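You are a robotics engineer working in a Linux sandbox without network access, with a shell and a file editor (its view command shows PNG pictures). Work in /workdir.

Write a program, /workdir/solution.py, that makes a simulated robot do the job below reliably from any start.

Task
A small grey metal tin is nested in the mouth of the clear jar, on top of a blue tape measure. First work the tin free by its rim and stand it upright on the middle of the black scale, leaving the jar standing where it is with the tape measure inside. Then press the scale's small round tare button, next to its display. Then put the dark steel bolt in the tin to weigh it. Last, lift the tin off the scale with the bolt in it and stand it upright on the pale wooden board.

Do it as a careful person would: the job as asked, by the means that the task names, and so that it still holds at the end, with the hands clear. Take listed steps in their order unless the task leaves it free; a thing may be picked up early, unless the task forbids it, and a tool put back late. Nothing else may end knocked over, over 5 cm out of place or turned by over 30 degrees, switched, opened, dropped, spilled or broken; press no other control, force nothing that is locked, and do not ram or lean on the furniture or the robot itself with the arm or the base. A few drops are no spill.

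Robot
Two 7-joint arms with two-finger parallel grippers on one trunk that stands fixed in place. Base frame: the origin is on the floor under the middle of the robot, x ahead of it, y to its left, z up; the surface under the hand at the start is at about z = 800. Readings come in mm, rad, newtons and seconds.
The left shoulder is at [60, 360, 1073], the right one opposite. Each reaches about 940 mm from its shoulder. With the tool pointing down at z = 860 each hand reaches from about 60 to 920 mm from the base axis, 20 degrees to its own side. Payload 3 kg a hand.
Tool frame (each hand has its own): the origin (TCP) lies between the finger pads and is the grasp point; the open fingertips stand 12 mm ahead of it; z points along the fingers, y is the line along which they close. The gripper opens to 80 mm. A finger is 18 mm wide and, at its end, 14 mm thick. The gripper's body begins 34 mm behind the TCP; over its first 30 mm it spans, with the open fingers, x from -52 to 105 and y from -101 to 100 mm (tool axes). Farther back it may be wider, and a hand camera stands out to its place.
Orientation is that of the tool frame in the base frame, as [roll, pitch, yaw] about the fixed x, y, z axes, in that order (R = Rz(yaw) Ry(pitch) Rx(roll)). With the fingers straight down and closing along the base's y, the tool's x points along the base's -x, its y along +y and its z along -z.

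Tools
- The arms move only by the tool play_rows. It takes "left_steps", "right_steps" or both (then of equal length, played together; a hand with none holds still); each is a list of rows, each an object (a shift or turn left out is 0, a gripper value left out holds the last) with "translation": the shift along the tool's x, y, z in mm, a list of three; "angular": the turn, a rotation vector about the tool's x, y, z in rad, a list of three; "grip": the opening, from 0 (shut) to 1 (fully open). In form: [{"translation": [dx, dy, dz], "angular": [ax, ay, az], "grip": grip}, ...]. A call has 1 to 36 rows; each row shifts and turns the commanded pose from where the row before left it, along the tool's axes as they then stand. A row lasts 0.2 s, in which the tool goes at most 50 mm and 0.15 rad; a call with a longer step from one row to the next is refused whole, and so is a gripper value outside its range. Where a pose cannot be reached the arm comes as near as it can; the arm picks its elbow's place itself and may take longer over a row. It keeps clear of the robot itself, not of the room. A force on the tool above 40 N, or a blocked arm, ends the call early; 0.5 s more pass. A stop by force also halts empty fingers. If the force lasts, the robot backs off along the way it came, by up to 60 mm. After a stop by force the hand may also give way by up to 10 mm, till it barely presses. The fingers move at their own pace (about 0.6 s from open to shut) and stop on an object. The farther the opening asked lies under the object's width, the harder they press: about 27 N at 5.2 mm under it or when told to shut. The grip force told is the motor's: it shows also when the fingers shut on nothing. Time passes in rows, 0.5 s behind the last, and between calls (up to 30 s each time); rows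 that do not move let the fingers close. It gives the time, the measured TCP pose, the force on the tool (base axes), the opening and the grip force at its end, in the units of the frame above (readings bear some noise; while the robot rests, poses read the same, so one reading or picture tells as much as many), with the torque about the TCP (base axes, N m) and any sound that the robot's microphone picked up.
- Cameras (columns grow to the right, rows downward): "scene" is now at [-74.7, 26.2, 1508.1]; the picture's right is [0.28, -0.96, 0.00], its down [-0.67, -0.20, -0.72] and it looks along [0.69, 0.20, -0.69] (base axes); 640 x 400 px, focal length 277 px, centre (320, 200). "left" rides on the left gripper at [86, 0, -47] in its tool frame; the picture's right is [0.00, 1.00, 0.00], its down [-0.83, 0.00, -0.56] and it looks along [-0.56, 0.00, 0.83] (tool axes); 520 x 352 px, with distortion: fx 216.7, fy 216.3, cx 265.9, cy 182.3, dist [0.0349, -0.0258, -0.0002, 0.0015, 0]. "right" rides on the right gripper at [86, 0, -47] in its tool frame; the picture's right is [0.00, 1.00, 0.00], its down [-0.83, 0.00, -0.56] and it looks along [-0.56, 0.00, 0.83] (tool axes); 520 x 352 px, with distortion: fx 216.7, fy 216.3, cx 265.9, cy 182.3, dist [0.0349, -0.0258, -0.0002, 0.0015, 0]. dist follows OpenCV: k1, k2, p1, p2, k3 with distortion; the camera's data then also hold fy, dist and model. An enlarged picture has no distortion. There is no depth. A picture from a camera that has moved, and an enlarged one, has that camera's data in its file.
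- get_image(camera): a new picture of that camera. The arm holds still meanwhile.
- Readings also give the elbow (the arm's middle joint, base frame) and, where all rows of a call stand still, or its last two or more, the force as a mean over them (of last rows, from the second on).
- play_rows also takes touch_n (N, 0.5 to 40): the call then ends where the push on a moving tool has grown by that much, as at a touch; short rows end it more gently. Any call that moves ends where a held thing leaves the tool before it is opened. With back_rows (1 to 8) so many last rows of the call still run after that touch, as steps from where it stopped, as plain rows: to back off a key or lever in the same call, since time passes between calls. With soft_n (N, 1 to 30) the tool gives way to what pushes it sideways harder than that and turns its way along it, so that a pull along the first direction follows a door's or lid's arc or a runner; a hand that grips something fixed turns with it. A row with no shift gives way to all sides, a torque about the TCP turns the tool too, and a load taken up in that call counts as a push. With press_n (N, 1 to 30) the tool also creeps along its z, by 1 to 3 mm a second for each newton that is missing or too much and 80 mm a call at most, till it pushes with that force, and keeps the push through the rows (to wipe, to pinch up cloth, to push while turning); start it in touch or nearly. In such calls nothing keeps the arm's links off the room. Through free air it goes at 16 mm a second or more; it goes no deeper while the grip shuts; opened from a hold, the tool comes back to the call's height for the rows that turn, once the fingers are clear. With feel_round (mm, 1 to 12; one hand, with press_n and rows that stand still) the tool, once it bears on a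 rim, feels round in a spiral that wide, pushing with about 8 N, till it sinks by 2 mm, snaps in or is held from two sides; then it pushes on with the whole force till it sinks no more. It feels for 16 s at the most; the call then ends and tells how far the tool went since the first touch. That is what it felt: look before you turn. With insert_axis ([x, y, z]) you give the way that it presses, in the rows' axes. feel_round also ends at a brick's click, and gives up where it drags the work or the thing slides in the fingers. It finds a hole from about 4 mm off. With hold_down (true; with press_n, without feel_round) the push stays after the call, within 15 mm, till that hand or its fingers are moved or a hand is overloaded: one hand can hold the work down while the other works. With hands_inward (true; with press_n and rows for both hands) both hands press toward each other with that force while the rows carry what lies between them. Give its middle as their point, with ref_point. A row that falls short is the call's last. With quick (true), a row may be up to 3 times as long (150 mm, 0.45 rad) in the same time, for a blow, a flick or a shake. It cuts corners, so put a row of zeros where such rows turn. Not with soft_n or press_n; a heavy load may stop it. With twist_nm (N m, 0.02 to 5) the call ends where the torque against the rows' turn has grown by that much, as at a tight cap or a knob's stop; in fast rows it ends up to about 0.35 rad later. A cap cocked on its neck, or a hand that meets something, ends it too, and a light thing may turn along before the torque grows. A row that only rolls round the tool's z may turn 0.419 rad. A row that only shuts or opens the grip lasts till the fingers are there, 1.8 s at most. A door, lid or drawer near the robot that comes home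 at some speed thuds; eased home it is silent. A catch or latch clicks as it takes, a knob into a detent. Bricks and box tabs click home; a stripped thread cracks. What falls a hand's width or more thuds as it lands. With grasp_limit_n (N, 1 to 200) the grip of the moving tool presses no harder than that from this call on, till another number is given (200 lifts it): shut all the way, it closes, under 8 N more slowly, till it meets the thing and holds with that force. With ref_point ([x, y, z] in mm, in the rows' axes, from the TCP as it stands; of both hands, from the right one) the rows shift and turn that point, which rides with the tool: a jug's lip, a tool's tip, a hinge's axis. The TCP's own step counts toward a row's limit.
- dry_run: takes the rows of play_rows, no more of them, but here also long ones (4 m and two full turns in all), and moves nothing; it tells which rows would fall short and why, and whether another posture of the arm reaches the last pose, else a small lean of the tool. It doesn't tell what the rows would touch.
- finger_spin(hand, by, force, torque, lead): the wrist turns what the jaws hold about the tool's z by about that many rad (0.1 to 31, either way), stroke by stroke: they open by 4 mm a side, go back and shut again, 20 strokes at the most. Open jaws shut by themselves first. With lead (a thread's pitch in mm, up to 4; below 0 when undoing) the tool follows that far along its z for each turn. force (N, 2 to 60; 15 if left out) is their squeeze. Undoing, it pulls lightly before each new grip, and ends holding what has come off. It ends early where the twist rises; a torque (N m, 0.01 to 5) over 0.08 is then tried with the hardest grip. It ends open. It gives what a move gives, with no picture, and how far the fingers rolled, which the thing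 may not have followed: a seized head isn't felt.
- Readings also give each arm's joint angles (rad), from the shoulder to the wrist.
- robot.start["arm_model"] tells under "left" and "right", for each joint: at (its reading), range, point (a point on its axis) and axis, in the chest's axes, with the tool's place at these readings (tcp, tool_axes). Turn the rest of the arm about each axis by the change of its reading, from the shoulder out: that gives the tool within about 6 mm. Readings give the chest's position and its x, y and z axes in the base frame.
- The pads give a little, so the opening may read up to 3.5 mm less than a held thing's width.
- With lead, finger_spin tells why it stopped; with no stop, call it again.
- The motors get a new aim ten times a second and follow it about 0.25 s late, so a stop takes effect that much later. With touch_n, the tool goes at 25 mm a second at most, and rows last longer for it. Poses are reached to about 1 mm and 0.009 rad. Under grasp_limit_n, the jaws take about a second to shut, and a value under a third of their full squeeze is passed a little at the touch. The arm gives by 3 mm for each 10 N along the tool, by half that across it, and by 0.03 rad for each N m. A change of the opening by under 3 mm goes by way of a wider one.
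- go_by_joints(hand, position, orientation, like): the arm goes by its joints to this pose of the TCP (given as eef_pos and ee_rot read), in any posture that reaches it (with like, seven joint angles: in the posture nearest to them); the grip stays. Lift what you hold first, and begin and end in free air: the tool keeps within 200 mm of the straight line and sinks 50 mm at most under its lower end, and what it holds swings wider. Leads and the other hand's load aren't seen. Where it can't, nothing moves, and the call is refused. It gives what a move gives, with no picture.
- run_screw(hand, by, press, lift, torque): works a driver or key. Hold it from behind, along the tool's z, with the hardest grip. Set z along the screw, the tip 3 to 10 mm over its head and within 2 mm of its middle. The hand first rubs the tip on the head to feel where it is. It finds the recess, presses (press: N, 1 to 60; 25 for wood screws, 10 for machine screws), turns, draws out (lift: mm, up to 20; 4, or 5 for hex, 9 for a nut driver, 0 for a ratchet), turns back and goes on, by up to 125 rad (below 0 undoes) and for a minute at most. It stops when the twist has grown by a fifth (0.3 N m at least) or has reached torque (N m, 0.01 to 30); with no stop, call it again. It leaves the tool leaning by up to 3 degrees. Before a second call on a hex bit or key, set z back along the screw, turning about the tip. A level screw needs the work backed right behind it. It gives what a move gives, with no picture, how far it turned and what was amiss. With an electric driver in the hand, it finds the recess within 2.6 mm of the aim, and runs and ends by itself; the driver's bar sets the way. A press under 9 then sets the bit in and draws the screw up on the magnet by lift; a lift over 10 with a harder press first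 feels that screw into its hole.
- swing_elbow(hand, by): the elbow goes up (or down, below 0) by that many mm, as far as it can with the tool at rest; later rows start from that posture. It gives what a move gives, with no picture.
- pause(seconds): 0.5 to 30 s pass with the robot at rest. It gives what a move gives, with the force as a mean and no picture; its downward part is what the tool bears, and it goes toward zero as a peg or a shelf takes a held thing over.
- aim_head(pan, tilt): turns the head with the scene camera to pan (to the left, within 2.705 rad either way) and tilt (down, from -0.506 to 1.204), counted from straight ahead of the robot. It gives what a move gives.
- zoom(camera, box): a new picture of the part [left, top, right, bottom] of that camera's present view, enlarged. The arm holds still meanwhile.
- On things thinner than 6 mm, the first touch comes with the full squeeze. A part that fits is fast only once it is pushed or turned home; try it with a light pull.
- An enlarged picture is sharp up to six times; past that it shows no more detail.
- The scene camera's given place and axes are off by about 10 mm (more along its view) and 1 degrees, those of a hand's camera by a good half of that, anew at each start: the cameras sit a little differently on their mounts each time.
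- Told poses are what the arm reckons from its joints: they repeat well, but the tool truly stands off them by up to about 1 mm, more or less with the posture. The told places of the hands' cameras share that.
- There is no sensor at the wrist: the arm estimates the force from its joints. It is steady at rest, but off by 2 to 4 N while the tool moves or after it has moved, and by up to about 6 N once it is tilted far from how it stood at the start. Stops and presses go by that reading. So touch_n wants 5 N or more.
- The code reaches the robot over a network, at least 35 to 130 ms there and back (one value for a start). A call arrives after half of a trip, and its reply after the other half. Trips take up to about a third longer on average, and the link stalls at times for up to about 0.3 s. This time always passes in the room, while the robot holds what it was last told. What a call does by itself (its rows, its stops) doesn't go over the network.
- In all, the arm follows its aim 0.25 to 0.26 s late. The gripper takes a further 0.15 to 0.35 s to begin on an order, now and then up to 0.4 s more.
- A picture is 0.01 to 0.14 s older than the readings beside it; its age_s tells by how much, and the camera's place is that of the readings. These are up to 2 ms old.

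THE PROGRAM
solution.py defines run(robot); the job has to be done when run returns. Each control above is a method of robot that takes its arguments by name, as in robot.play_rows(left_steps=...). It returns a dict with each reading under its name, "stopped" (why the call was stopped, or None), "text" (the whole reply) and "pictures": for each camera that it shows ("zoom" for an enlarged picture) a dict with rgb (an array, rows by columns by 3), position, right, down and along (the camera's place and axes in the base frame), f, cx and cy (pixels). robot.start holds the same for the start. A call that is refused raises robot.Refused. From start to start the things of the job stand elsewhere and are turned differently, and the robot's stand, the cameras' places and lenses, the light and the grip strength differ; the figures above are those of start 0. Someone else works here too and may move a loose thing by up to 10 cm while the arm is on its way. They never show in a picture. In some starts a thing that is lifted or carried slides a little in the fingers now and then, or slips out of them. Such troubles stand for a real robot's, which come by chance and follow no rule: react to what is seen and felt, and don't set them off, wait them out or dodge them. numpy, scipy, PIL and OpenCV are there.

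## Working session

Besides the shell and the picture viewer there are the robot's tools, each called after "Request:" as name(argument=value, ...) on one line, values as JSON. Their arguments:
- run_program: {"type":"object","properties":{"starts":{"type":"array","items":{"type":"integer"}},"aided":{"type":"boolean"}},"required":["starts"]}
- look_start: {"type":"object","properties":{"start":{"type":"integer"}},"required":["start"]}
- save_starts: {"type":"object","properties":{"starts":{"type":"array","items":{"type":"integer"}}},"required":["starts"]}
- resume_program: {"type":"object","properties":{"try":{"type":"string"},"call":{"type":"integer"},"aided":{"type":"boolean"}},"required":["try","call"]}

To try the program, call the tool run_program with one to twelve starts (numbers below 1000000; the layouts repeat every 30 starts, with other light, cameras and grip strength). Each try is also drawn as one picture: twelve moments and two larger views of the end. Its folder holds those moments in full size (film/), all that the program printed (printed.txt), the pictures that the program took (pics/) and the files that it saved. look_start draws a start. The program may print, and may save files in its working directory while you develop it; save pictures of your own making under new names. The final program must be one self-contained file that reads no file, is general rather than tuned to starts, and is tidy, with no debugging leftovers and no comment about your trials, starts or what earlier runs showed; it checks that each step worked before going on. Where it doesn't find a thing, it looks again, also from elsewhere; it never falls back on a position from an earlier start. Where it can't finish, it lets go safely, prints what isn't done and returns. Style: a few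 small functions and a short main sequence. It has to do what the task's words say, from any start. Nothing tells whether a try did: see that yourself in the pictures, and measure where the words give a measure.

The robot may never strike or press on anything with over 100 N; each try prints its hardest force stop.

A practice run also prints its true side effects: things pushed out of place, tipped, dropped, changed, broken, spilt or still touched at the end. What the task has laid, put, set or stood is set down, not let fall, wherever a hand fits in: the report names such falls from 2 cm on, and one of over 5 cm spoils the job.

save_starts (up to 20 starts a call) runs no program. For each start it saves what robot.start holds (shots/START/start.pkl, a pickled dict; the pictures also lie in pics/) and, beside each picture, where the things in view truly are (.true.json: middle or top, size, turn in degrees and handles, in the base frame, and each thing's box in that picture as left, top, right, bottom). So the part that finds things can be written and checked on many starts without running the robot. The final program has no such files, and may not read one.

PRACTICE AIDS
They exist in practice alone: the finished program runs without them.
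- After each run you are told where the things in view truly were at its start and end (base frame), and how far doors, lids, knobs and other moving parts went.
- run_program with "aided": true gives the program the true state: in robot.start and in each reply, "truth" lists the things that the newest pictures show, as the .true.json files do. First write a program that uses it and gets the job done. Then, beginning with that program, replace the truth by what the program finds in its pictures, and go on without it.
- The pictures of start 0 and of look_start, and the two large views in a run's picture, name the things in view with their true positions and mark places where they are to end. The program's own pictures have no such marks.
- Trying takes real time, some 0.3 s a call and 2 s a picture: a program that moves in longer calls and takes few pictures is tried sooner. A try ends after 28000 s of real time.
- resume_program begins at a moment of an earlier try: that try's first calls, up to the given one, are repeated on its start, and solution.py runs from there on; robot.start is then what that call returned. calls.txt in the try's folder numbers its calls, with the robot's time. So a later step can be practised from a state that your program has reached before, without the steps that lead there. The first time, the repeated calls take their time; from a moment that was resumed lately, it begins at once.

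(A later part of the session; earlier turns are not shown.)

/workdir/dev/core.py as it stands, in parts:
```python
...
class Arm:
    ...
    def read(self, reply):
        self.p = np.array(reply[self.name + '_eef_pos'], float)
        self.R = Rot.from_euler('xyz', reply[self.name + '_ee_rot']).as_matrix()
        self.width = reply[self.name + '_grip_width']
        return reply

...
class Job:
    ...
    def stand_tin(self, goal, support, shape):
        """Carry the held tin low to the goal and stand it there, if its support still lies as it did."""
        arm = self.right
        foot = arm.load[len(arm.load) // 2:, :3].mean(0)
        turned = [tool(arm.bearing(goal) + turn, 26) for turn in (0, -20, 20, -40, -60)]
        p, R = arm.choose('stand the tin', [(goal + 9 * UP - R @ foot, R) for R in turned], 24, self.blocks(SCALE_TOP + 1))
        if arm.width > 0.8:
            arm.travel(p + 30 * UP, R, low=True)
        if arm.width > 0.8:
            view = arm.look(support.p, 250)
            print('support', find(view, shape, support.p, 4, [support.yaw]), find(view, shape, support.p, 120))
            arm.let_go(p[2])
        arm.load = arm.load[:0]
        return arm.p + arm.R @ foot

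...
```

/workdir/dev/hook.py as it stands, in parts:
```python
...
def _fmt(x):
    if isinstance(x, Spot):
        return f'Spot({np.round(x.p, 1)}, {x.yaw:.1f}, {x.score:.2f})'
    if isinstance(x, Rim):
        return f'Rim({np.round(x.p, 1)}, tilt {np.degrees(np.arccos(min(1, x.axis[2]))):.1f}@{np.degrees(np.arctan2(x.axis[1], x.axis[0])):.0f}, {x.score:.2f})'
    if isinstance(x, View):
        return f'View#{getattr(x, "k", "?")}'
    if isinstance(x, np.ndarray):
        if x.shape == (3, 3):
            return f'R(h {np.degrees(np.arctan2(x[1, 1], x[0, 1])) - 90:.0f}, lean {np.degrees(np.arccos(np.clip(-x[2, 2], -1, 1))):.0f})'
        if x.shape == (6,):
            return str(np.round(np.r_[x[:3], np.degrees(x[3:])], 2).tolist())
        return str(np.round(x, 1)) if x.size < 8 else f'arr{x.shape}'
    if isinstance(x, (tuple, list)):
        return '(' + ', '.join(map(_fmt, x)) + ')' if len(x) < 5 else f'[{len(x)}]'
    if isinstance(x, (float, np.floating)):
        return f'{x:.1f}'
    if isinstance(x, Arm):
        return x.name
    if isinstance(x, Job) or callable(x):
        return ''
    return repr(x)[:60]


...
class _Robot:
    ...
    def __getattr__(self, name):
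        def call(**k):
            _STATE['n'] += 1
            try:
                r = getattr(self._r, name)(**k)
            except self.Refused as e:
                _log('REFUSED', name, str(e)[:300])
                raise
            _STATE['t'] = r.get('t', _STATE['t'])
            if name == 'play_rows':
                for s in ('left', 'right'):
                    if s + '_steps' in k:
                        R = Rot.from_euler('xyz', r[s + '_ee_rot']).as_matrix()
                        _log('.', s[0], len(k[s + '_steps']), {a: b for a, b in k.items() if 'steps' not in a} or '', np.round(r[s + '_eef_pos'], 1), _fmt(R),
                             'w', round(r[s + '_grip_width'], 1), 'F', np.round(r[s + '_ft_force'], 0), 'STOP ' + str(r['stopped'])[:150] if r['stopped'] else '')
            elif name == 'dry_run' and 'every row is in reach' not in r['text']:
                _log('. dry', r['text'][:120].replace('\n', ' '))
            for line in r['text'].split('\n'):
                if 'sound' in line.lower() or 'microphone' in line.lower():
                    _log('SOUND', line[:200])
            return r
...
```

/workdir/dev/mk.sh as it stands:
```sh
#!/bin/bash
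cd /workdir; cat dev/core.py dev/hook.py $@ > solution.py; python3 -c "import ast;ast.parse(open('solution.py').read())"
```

```bash
cd /workdir; cut -c1-190 runs/010_start1/log.txt
```

```text
   0    0.0 > survey 
   2    1.2   = find_scale View#2 -> Spot([630.7 193.3 818. ], -0.8, 0.92) [0.9s]
   2    1.2   = find_board View#2 -> Spot([ 564.  -121.3  815. ], 91.2, 0.66) [0.7s]
   2    1.2   > calibrate right
   4    7.2     . r 19  [ 721.8 -278.4 1065.7] R(h 90, lean 20) w 80.1 F [-0. -2. -0.] 
   6   11.8     . r 20  [ 715.7 -123.7 1111.9] R(h -160, lean 34) w 80.1 F [-2. -1. -0.] 
   7   11.8     = fit_mount (View#3, View#4, View#5) (([630.7 193.3 818. ], -0.8, (220, 170), 0), ([ 564.  -121.3  815. ], 91.2, (240, 140), 0)) -> [-1.02, 9.72, -4.62, 0.35, 0.39, 0.11] [0.
   7   11.8   < calibrate  -> (View#3, View#4, View#5) 
   7   11.8   = spot_rim (View#4, View#5) -> Rim([808. -78. 875.], tilt 0.0@0, 0.43) [0.6s]
   7   11.8   > see_tin  [808. -78. 875.]
   8   14.6     . r 6  [763.4 -91.7 987. ] R(h -159, lean 34) w 80.1 F [-1. -0. -1.] 
   9   14.6     = spot_rim (View#6) -> Rim([808. -70. 935.], tilt 0.0@0, 0.75) [0.1s]
   9   14.6     = fit_rim (View#6) Rim([808. -70. 935.], tilt 0.0@0, 0.75) -> Rim([807.9 -70.  940. ], tilt 3.1@93, 0.97) [0.0s]
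   9   14.6   < see_tin  -> View#6 
   9   14.6   > park right
  10   20.2     . r 24  [ 478.7 -419.9 1119.8] R(h 90, lean 0) w 80.1 F [-0. -1.  0.] 
  10   20.2 > take_bolt 
  10   20.2   > calibrate left
  12   24.6     . l 19  [ 718.5  280.7 1067.2] R(h -90, lean 20) w 80.1 F [-2.  0. -1.] 
  14   29.2     . l 20  [ 719.1  125.6 1112.4] R(h -200, lean 34) w 80.1 F [-1. -1.  0.] 
  15   29.2     = fit_mount (View#7, View#8, View#9) (([630.7 193.3 818. ], -0.8, (220, 170), 0), ([ 564.  -121.3  815. ], 91.2, (240, 140), 0), ([807.9 -70.  920. ], 0, (0, 0), 54.0), ([807
  15   29.2   < calibrate  -> (View#7, View#8, View#9) 
  15   29.2   = free_spot View#8 [630.7 483.3 800. ] -> [630.7 427.3 800. ] [0.0s]
  15   29.2   > fetch_bolt  <itertools.chain object at 0x7fa929e82350>
  15   29.2     = find_bolt  View#9 -> Spot([799.  117.2 805. ], 78.0, 0.82) [0.5s]
  16   29.2     = choose left 'the bolt' [46] 40 (([630.7 193.3 818. ], -0.8, (220, 170), 0), ([ 564.  -121.3  815. ], 91.2, (240, 140), 0), ([807.9 -70.  920. ], 0, (0, 0), 54.0), ([807.9 -
  16   29.2     = plan_bolt  Spot([799.  117.2 805. ], 78.0, 0.82) -> ([800.4 118.6 813.6], R(h -134, lean 25)) [0.0s]
  17   34.5     . l 17  [799.4 117.9 923.3] R(h -134, lean 25) w 60.1 F [-0. -1. -0.] 
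  18   34.5     = find_bolt  View#10 -> Spot([797.8 115.4 805. ], 78.0, 0.83) [0.2s]
  19   34.5     = choose left 'the bolt' [46] 40 (([630.7 193.3 818. ], -0.8, (220, 170), 0), ([ 564.  -121.3  815. ], 91.2, (240, 140), 0), ([807.9 -70.  920. ], 0, (0, 0), 54.0), ([807.9 -
  19   34.5     = plan_bolt  Spot([797.8 115.4 805. ], 78.0, 0.83) -> ([799.2 116.8 813.6], R(h -134, lean 25)) [0.0s]
  19   34.5     > pinch_bolt  [799.2 116.8 813.6] R(h -134, lean 25) np.False_
  20   36.1       . l 1  [799.4 117.9 923.5] R(h -134, lean 25) w 55.9 F [ 0. -1. -0.] 
  21   38.0       . l 6  [799.1 117.  838.8] R(h -134, lean 25) w 55.9 F [ 1. -1.  2.] 
  22   42.3       . l 19 {'touch_n': 5} [799.  116.7 815.1] R(h -134, lean 25) w 55.9 F [ 1. -1.  0.] STOP stopped in row 19 (left hand): the force on the tool changed by as much as was aske
  22   42.3       = feel left [799.2 116.8 808.6] 5 814.6 -> True [0.0s]
  23   43.0       . l 1  [799.  116.5 817.2] R(h -134, lean 25) w 55.9 F [ 1.  0. -1.] 
  24   44.8       . l 1  [798.9 116.3 817.6] R(h -135, lean 25) w 6.2 F [-0. -2.  2.] 
  25   45.9       . l 1  [798.6 116.3 817. ] R(h -135, lean 25) w 28.1 F [-1. -3. -0.] 
  26   48.0       . l 8  [798.8 116.8 922.8] R(h -134, lean 25) w 28.1 F [-0.  0. -2.] 
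  26   48.0     < pinch_bolt  -> False 
  27   48.0     = choose left 'the bolt' [46] 40 (([630.7 193.3 818. ], -0.8, (220, 170), 0), ([ 564.  -121.3  815. ], 91.2, (240, 140), 0), ([807.9 -70.  920. ], 0, (0, 0), 54.0), ([807.9 -
  27   48.0     = plan_bolt  Spot([797.8 115.4 805. ], 78.0, 0.83) -> ([799.2 116.8 813.6], R(h -134, lean 25)) [0.0s]
  28   49.8     . l 3  [799.9 116.9 924. ] R(h -135, lean 25) w 60.3 F [-0. -1. -0.] 
  29   49.8     = find_bolt  View#11 -> Spot([798.4 119.  805. ], 46.0, 0.81) [0.2s]
  30   49.8     = choose left 'the bolt' [48] 40 (([630.7 193.3 818. ], -0.8, (220, 170), 0), ([ 564.  -121.3  815. ], 91.2, (240, 140), 0), ([807.9 -70.  920. ], 0, (0, 0), 54.0), ([807.9 -
  30   49.8     = plan_bolt  Spot([798.4 119.  805. ], 46.0, 0.81) -> ([794.2 114.6 813.6], R(h -134, lean 25)) [0.0s]
  31   51.3     . l 3  [794.1 114.7 923.5] R(h -134, lean 25) w 60.3 F [-1. -3.  0.] 
  32   51.3     = find_bolt  View#12 -> Spot([798.4 119.6 805. ], 46.0, 0.81) [0.2s]
  33   51.3     = choose left 'the bolt' [48] 40 (([630.7 193.3 818. ], -0.8, (220, 170), 0), ([ 564.  -121.3  815. ], 91.2, (240, 140), 0), ([807.9 -70.  920. ], 0, (0, 0), 54.0), ([807.9 -
  33   51.3     = plan_bolt  Spot([798.4 119.6 805. ], 46.0, 0.81) -> ([794.2 115.2 813.6], R(h -134, lean 25)) [0.0s]
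  33   51.3     > pinch_bolt  [794.2 115.2 813.6] R(h -134, lean 25) np.True_
  34   52.7       . l 1  [794.1 114.7 923.3] R(h -134, lean 25) w 30.2 F [-1. -3. -0.] 
  35   54.5       . l 6  [794.1 114.5 839.1] R(h -134, lean 25) w 30.2 F [-1. -1.  2.] 
  36   58.7       . l 20 {'touch_n': 5} [794.8 114.9 815.1] R(h -134, lean 25) w 30.2 F [-1.  1.  2.] STOP stopped in row 18 (left hand): the force on the tool changed by as much as was aske
  36   58.7       = feel left [794.2 115.2 808.6] 5 814.6 -> True [0.0s]
  37   59.4       . l 1  [793.5 116.  816.9] R(h -134, lean 25) w 30.2 F [-0.  0.  1.] 
  38   60.6       . l 1  [793.5 116.  816.9] R(h -134, lean 25) w 6.5 F [-1.  1.  0.] 
  38   60.6     < pinch_bolt  -> True 
  38   60.6   > carry_bolt  [630.7 427.3 850. ] 15
  40   66.2     . l 20  [631.9 427.6 848.9] R(h -103, lean 15) w 6.5 F [ 1. -2. -0.] 
  40   66.2 > move_tin   'scale' [7]
  40   66.2   > see_scale 
  41   72.1     . r 26  [ 595.3  163.8 1050.3] R(h -136, lean 34) w 80.1 F [-1. -0. -1.] 
  42   72.1     = find_scale View#13 -> Spot([648.  210.7 818. ], -0.8, 0.86) [0.7s]
  42   72.1   < see_scale  -> [666.  210.4 818. ] 
  42   72.1   > see_tin  [807.9 -70.  940. ]
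  43   75.4     . r 9  [ 763.7  -85.8 1051.9] R(h -159, lean 34) w 80.1 F [-0. -1. -2.] 
  44   75.4     = spot_rim (View#14) -> Rim([809.9 -70.  940. ], tilt 0.0@0, 0.75) [0.1s]
  44   75.4     = fit_rim (View#14) Rim([809.9 -70.  940. ], tilt 0.0@0, 0.75) -> Rim([807.3 -70.7 940. ], tilt 7.4@-122, 1.00) [0.0s]
  44   75.4   < see_tin  -> View#14 
  44   75.4   > pinch_tin  View#14
  45   75.4     = choose right 'the tin' [10] 40 (([648.  210.7 818. ], -0.8, (220, 170), 0), ([ 564.  -121.3  815. ], 91.2, (240, 140), 0)) -> ([ 820.5 -104.8  932. ], R(h -159, lean 26)) [
  46   77.7     . r 5  [ 820.6 -104.9  987.1] R(h -159, lean 26) w 40.0 F [-1.  1. -2.] 
  47   77.7     = fit_rim (View#14, View#15) Rim([807.3 -70.7 940. ], tilt 7.4@-122, 1.00) -> Rim([807.6 -69.1 940.7], tilt 7.3@96, 0.90) [0.0s]
  48   77.7     = choose right 'the tin' [10] 40 (([648.  210.7 818. ], -0.8, (220, 170), 0), ([ 564.  -121.3  815. ], 91.2, (240, 140), 0)) -> ([ 820.9 -103.9  937.2], R(h -159, lean 25)) [
  49   78.8     . r 2  [820.6 -99.5 968.2] R(h -159, lean 25) w 40.0 F [-0. -0. -1.] 
  50   83.3     . r 20 {'touch_n': 7} [ 820.6 -103.6  937.4] R(h -159, lean 25) w 40.0 F [-0. -1. -2.] 
  50   83.3     = feel right [ 820.9 -103.9  937.2] 7 937.2 -> False [0.0s]
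  51   84.7     . r 1  [ 820.6 -103.5  937.3] R(h -159, lean 25) w 4.7 F [-1. -1. -2.] 
  52   86.2     . r 5  [ 820.5 -100.5  962.4] R(h -159, lean 25) w 4.7 F [-0.  1. -0.] 
  52   86.2   < pinch_tin  -> True 
  52   86.2   > stand_tin  [666.  210.4 818. ] Spot([648.  210.7 818. ], -0.8, 0.86) [7]
  53   86.2     = choose right 'stand the tin' [5] 24 (([807.3 -70.7 920. ], 0, (0, 0), 54.0)) -> ([690.6 184.1 880.2], R(h -137, lean 26)) [0.0s]
  54   91.2     . r 22  [690.2 184.6 910.2] R(h -137, lean 26) w 4.4 F [ 0.  0. -1.] 
  55   91.2     > let_go right 880.2
  56   96.8       . r 36 {'touch_n': 6} [690.9 183.6 884. ] R(h -137, lean 26) w 4.4 F [-0.  0.  1.] STOP stopped in row 21 (right hand): the force on the tool changed by as much as was aske
  57   98.5       . r 36 {'touch_n': 6} [690.8 183.3 883.4] R(h -137, lean 26) w 4.4 F [-0.  0.  0.] STOP stopped in row 6 (right hand): the force on the tool changed by as much as was asked
  57   98.5       = feel right [690.2 184.6 800. ] 6 880.2 -> True [0.0s]
  58   99.6       . r 1  [690.  183.7 883. ] R(h -137, lean 26) w 24.4 F [-0. -1. -2.] 
  59  101.0       . r 4  [690.  184.2 932.7] R(h -137, lean 26) w 24.4 F [-1. -1. -1.] 
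  59  101.0   < stand_tin  -> [665.3 210.8 879.7] 
  59  101.0   > see_scale 
  60  103.5     . r 6  [ 613.1  179.9 1050.2] R(h -135, lean 34) w 80.1 F [-1.  2.  1.] 
  61  103.5     = find_scale View#17 -> Spot([649.3 210.7 818. ], 0.8, 0.88) [0.7s]
  61  103.5   < see_scale  -> [667.3 210.9 818. ] 
  61  103.5   > see_tin  [665.3 210.8 888. ]
  62  105.7     . r 4  [ 630.7  180.8 1000.9] R(h -137, lean 34) w 80.1 F [-0.  1. -1.] 
  63  105.7     = spot_rim (View#18) -> Rim([671.3 214.8 895. ], tilt 0.0@0, 0.77) [0.1s]
  63  105.7     = fit_rim (View#18) Rim([671.3 214.8 895. ], tilt 0.0@0, 0.77) -> Rim([671.3 215.8 887.7], tilt 3.0@119, 1.00) [0.0s]
  63  105.7   < see_tin  -> View#18 
  63  105.7 > tare 
  64  105.7   = choose right 'the button' [5] 0 (([807.3 -70.7 920. ], 0, (0, 0), 54.0), ([671.3 215.8 891.7], 0, (0, 0), 39.5)) -> ([566.  154.7 834.6], R(h -174, lean 25)) [0.0s]
  65  109.0   . r 10  [566.  154.4 923.5] R(h -175, lean 25) w 0.0 F [-1. -0. -1.] 
  66  109.0   = find_button View#19 Spot([649.3 210.7 818. ], 0.8, 0.88) -> Spot([562.6 156.8 821. ], -0.4, 0.72) [0.2s]
  67  110.9   . r 6  [564.1 157.5 847.2] R(h -175, lean 25) w 0.0 F [-1.  1.  0.] 
  68  114.0   . r 13 {'touch_n': 6} [564.6 157.3 833. ] R(h -175, lean 25) w 0.0 F [ 2. -1.  2.] STOP stopped in row 13 (right hand): the force on the tool changed by as much as was asked; t
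  68  114.0   = feel right [564.5 157.  826.6] 6 835.6 -> True [0.0s]
  69  116.2   . r 7  [564.5 156.9 924.2] R(h -174, lean 25) w 0.0 F [-1.  1.  1.] 
  70  118.2   > reads_zero  right
  71  121.4     . r 10  [539.3 184.7 993.5] R(h -132, lean 30) w 79.6 F [-1.  1. -0.] 
  72  121.4     = read_zero View#20 Spot([649.3 210.7 818. ], 0.8, 0.88) -> np.True_ [0.1s]
  72  121.4   < reads_zero  -> np.True_ 
  72  121.4   > park right
  73  127.5     . r 27  [ 480.7 -419.8 1121.5] R(h -270, lean 0) w 79.6 F [ 0.  1. -0.] 
  73  127.5 > weigh_bolt 
  73  127.5   > lower_bolt 
  73  127.5     > carry_bolt  [671.3 215.8 977.7] 10
  75  132.2       . l 16  [671.  216.2 977.4] R(h -123, lean 10) w 6.5 F [-0.  1. -1.] 
  76  132.2     = spot_rim (View#21) -> Rim([673.3 213.8 890. ], tilt 0.0@0, 0.67) [0.1s]
  76  132.2     = fit_rim (View#21) Rim([673.3 213.8 890. ], tilt 0.0@0, 0.67) -> Rim([672.4 214.7 888.3], tilt 0.1@-31, 0.94) [0.0s]
  77  133.9     . l 4  [668.7 208.8 945. ] R(h -123, lean 20) w 6.5 F [0. 2. 1.] 
  78  141.7     . l 36 {'touch_n': 6} [667.3 207.7 887.8] R(h -123, lean 20) w 6.5 F [1. 1. 0.] 
  79  144.6     . l 12 {'touch_n': 6} [667.2 206.7 869. ] R(h -123, lean 20) w 6.5 F [-0.  1.  1.] 
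  79  144.6     = feel left [668.6 209.  869.5] 6 873.5 -> False [0.0s]
  80  145.8     . l 1  [667.2 206.7 869. ] R(h -123, lean 20) w 12.5 F [-0.  1.  1.] 
  81  148.1     . l 9  [668.4 209.4 949. ] R(h -123, lean 20) w 12.5 F [ 0.  0. -1.] 
  81  148.1   < lower_bolt  -> True 
  82  150.7   > reads_zero  left
  83  156.0     . l 20  [532.6 219.8 994.2] R(h -197, lean 30) w 79.8 F [-0. -0. -1.] 
  84  156.0     = read_zero View#22 Spot([649.3 210.7 818. ], 0.8, 0.88) -> np.False_ [0.1s]
  84  156.0   < reads_zero  -> np.False_ 
  84  156.0   > park left
  85  161.3     . l 23  [ 480.   419.8 1120.1] R(h -90, lean 0) w 79.8 F [ 2. -1. -0.] 
  85  161.3 > move_tin   'board' [7]
  85  161.3   > see_board 
  86  166.7     . r 24  [ 521.9 -138.5 1056. ] R(h -155, lean 34) w 79.6 F [-0.  2. -1.] 
  87  166.7     = find_board View#23 -> Spot([ 585.3 -112.   815. ], 91.2, 0.84) [0.5s]
  87  166.7   < see_board  -> [ 585.3 -112.   815. ] 
  87  166.7   > see_tin  [672.4 214.7 888.3]
  88  170.0     . r 11  [ 636.8  184.2 1000.6] R(h -137, lean 34) w 79.6 F [-1.  2. -2.] 
  89  170.0     = spot_rim (View#24) -> Rim([672.4 214.7 885. ], tilt 0.0@0, 0.72) [0.1s]
  89  170.0     = fit_rim (View#24) Rim([672.4 214.7 885. ], tilt 0.0@0, 0.72) -> Rim([671.1 215.4 888.2], tilt 1.5@26, 1.00) [0.0s]
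  89  170.0   < see_tin  -> View#24 
  89  170.0   > pinch_tin  View#24
  90  170.0     = choose right 'the tin' [10] 40 (([ 585.3 -112.   815. ], 91.2, (240, 140), 0), ([807.3 -70.7 920. ], 0, (0, 0), 54.0)) -> ([696.2 188.9 875.2], R(h -137, lean 26)) [0.0s]
  91  172.2     . r 5  [696.  188.3 929.5] R(h -136, lean 26) w 39.5 F [-2.  2.  0.] 
  92  172.2     = fit_rim (View#24, View#25) Rim([671.1 215.4 888.2], tilt 1.5@26, 1.00) -> Rim([671.1 215.5 888.4], tilt 0.9@21, 0.92) [0.0s]
  93  172.2     = choose right 'the tin' [10] 40 (([ 585.3 -112.   815. ], 91.2, (240, 140), 0), ([807.3 -70.7 920. ], 0, (0, 0), 54.0)) -> ([696.1 188.9 875.4], R(h -137, lean 26)) [0.0s]
  94  173.3     . r 2  [696.4 189.4 907.6] R(h -137, lean 26) w 39.5 F [-1.  1. -0.] 
  95  178.1     . r 21 {'touch_n': 7} [696.4 189.1 874.3] R(h -137, lean 26) w 39.5 F [-1.  0. -0.] 
  95  178.1     = feel right [696.1 188.9 875.4] 7 875.4 -> False [0.0s]
  96  179.2     . r 1  [696.5 189.1 874.4] R(h -137, lean 26) w 4.9 F [ 0. -0.  0.] 
  97  180.7     . r 5  [696.  189.3 899.6] R(h -137, lean 26) w 4.9 F [-0.  0. -2.] 
  97  180.7   < pinch_tin  -> True 
  97  180.7   > stand_tin  [ 585.3 -112.   815. ] Spot([ 585.3 -112.   815. ], 91.2, 0.84) [7]
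  98  180.7     = choose right 'stand the tin' [5] 24 (([807.3 -70.7 920. ], 0, (0, 0), 54.0)) -> ([ 601.7 -144.7  871. ], R(h -155, lean 26)) [0.0s]
  99  184.7     . r 17  [ 602.7 -145.3  902.3] R(h -155, lean 26) w 4.9 F [ 1. -1. -2.] 
 100  184.7     > let_go right 871.0
 101  190.6       . r 36 {'touch_n': 6} [ 602.7 -145.5  871.9] R(h -155, lean 26) w 4.9 F [ 0.  0. -2.] STOP stopped in row 23 (right hand): the force on the tool changed by as much as was a
 101  190.6       = feel right [ 602.7 -145.3  800. ] 6 871.0 -> True [0.0s]
 102  192.0       . r 1  [ 602.6 -145.4  871.8] R(h -155, lean 26) w 23.9 F [-0.  1. -2.] 
 103  193.3       . r 4  [ 602.4 -145.5  920.9] R(h -155, lean 26) w 23.9 F [-1. -0. -1.] 
 103  193.3   < stand_tin  -> [ 586.1 -113.1  873.7] 
 103  193.3   > see_board 
 104  196.1     . r 7  [ 543.2 -131.2 1058. ] R(h -155, lean 34) w 80.1 F [-3.  0. -1.] 
 105  196.1     = find_board View#27 -> Spot([ 585.3 -112.   815. ], 91.2, 0.82) [0.5s]
 105  196.1   < see_board  -> [ 585.3 -112.   815. ] 
 105  196.1   > see_tin  [ 586.1 -113.1  885. ]
 106  197.9     . r 4  [ 542.6 -130.3  997.6] R(h -155, lean 34) w 80.1 F [-2.  1. -0.] 
 107  197.9     = spot_rim (View#28) -> Rim([ 588.1 -111.1  880. ], tilt 0.0@0, 0.83) [0.1s]
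 107  197.9     = fit_rim (View#28) Rim([ 588.1 -111.1  880. ], tilt 0.0@0, 0.83) -> Rim([ 588.6 -111.3  887. ], tilt 5.2@2, 0.97) [0.0s]
 107  197.9   < see_tin  -> View#28 
 107  197.9 > withdraw 
 107  197.9   > park right
 108  203.5     . r 24  [ 478. -420. 1120.] R(h 90, lean 1) w 80.1 F [-2.  1.  0.] 
```

View /workdir/runs/010_start1/film.png

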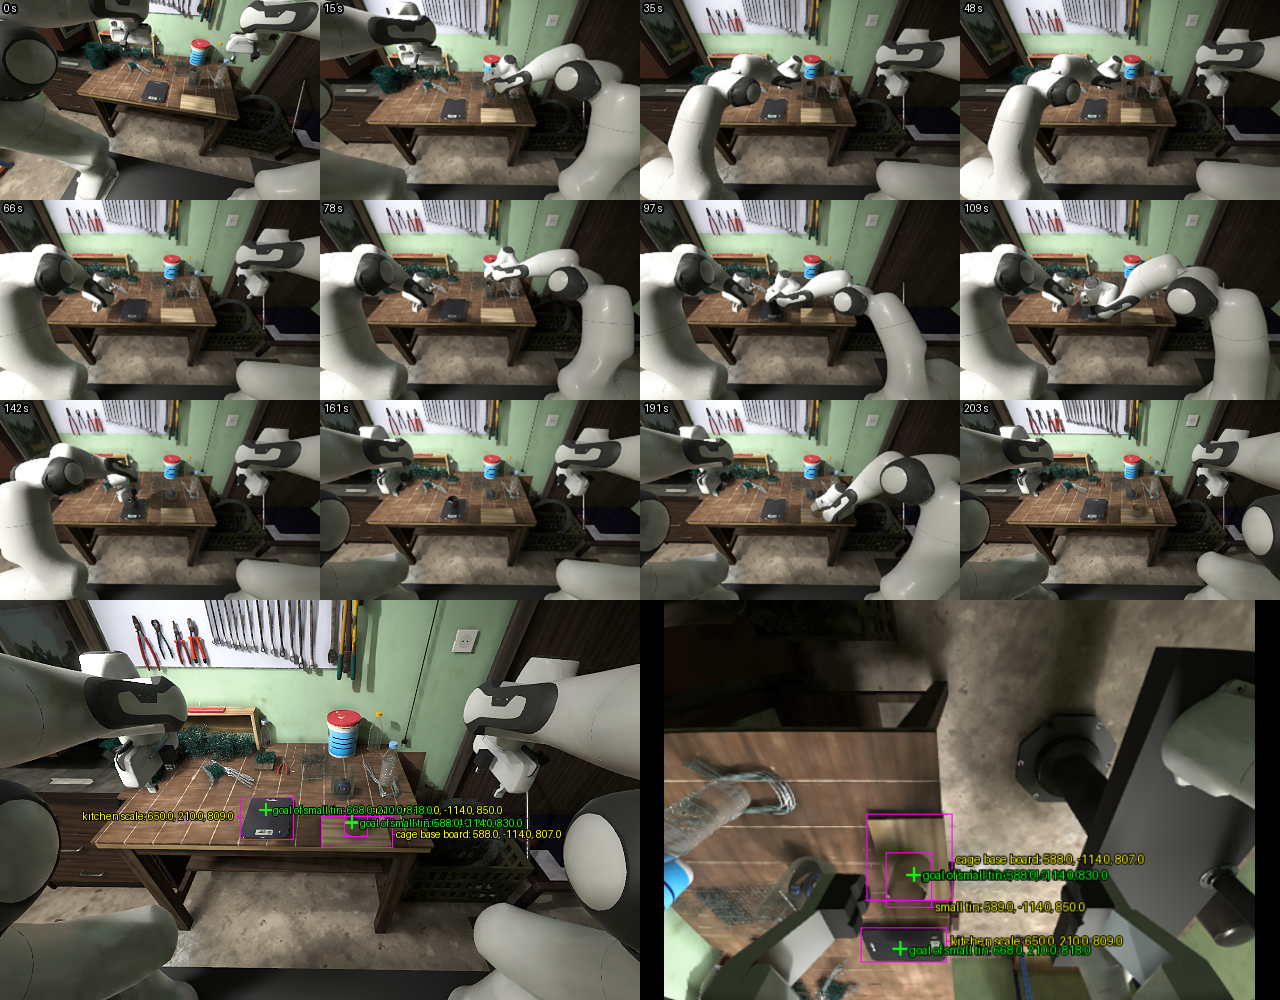

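```bash
cd /workdir; sed -i "s/print('support', find(view, shape, support.p, 4, \[support.yaw\]), find(view, shape, support.p, 120))/_log('support', _fmt(find(view, shape, support.p, 4, [support.yaw])), _fmt(find(view, shape, support.p, 120)))/" dev/core.py; python3 - <<'EOF'
import re
s=open('/workdir/dev/hook.py').read()
s=s.replace("    if isinstance(x, (tuple, list)):","    if isinstance(x, Block) or (isinstance(x, list) and x and isinstance(x[0], Block)):\n        return ''\n    if isinstance(x, (tuple, list)):")
s=s.replace("'STOP ' + str(r['stopped'])[:150] if r['stopped'] else ''","'STOP ' + str(r['stopped']).replace('the force on the tool changed by as much as was asked', 'touch').replace('stopped in ', '')[:150] if r['stopped'] else ''")
open('/workdir/dev/hook.py','w').write(s)
EOF
dev/mk.sh
```

```text
(no output)
```

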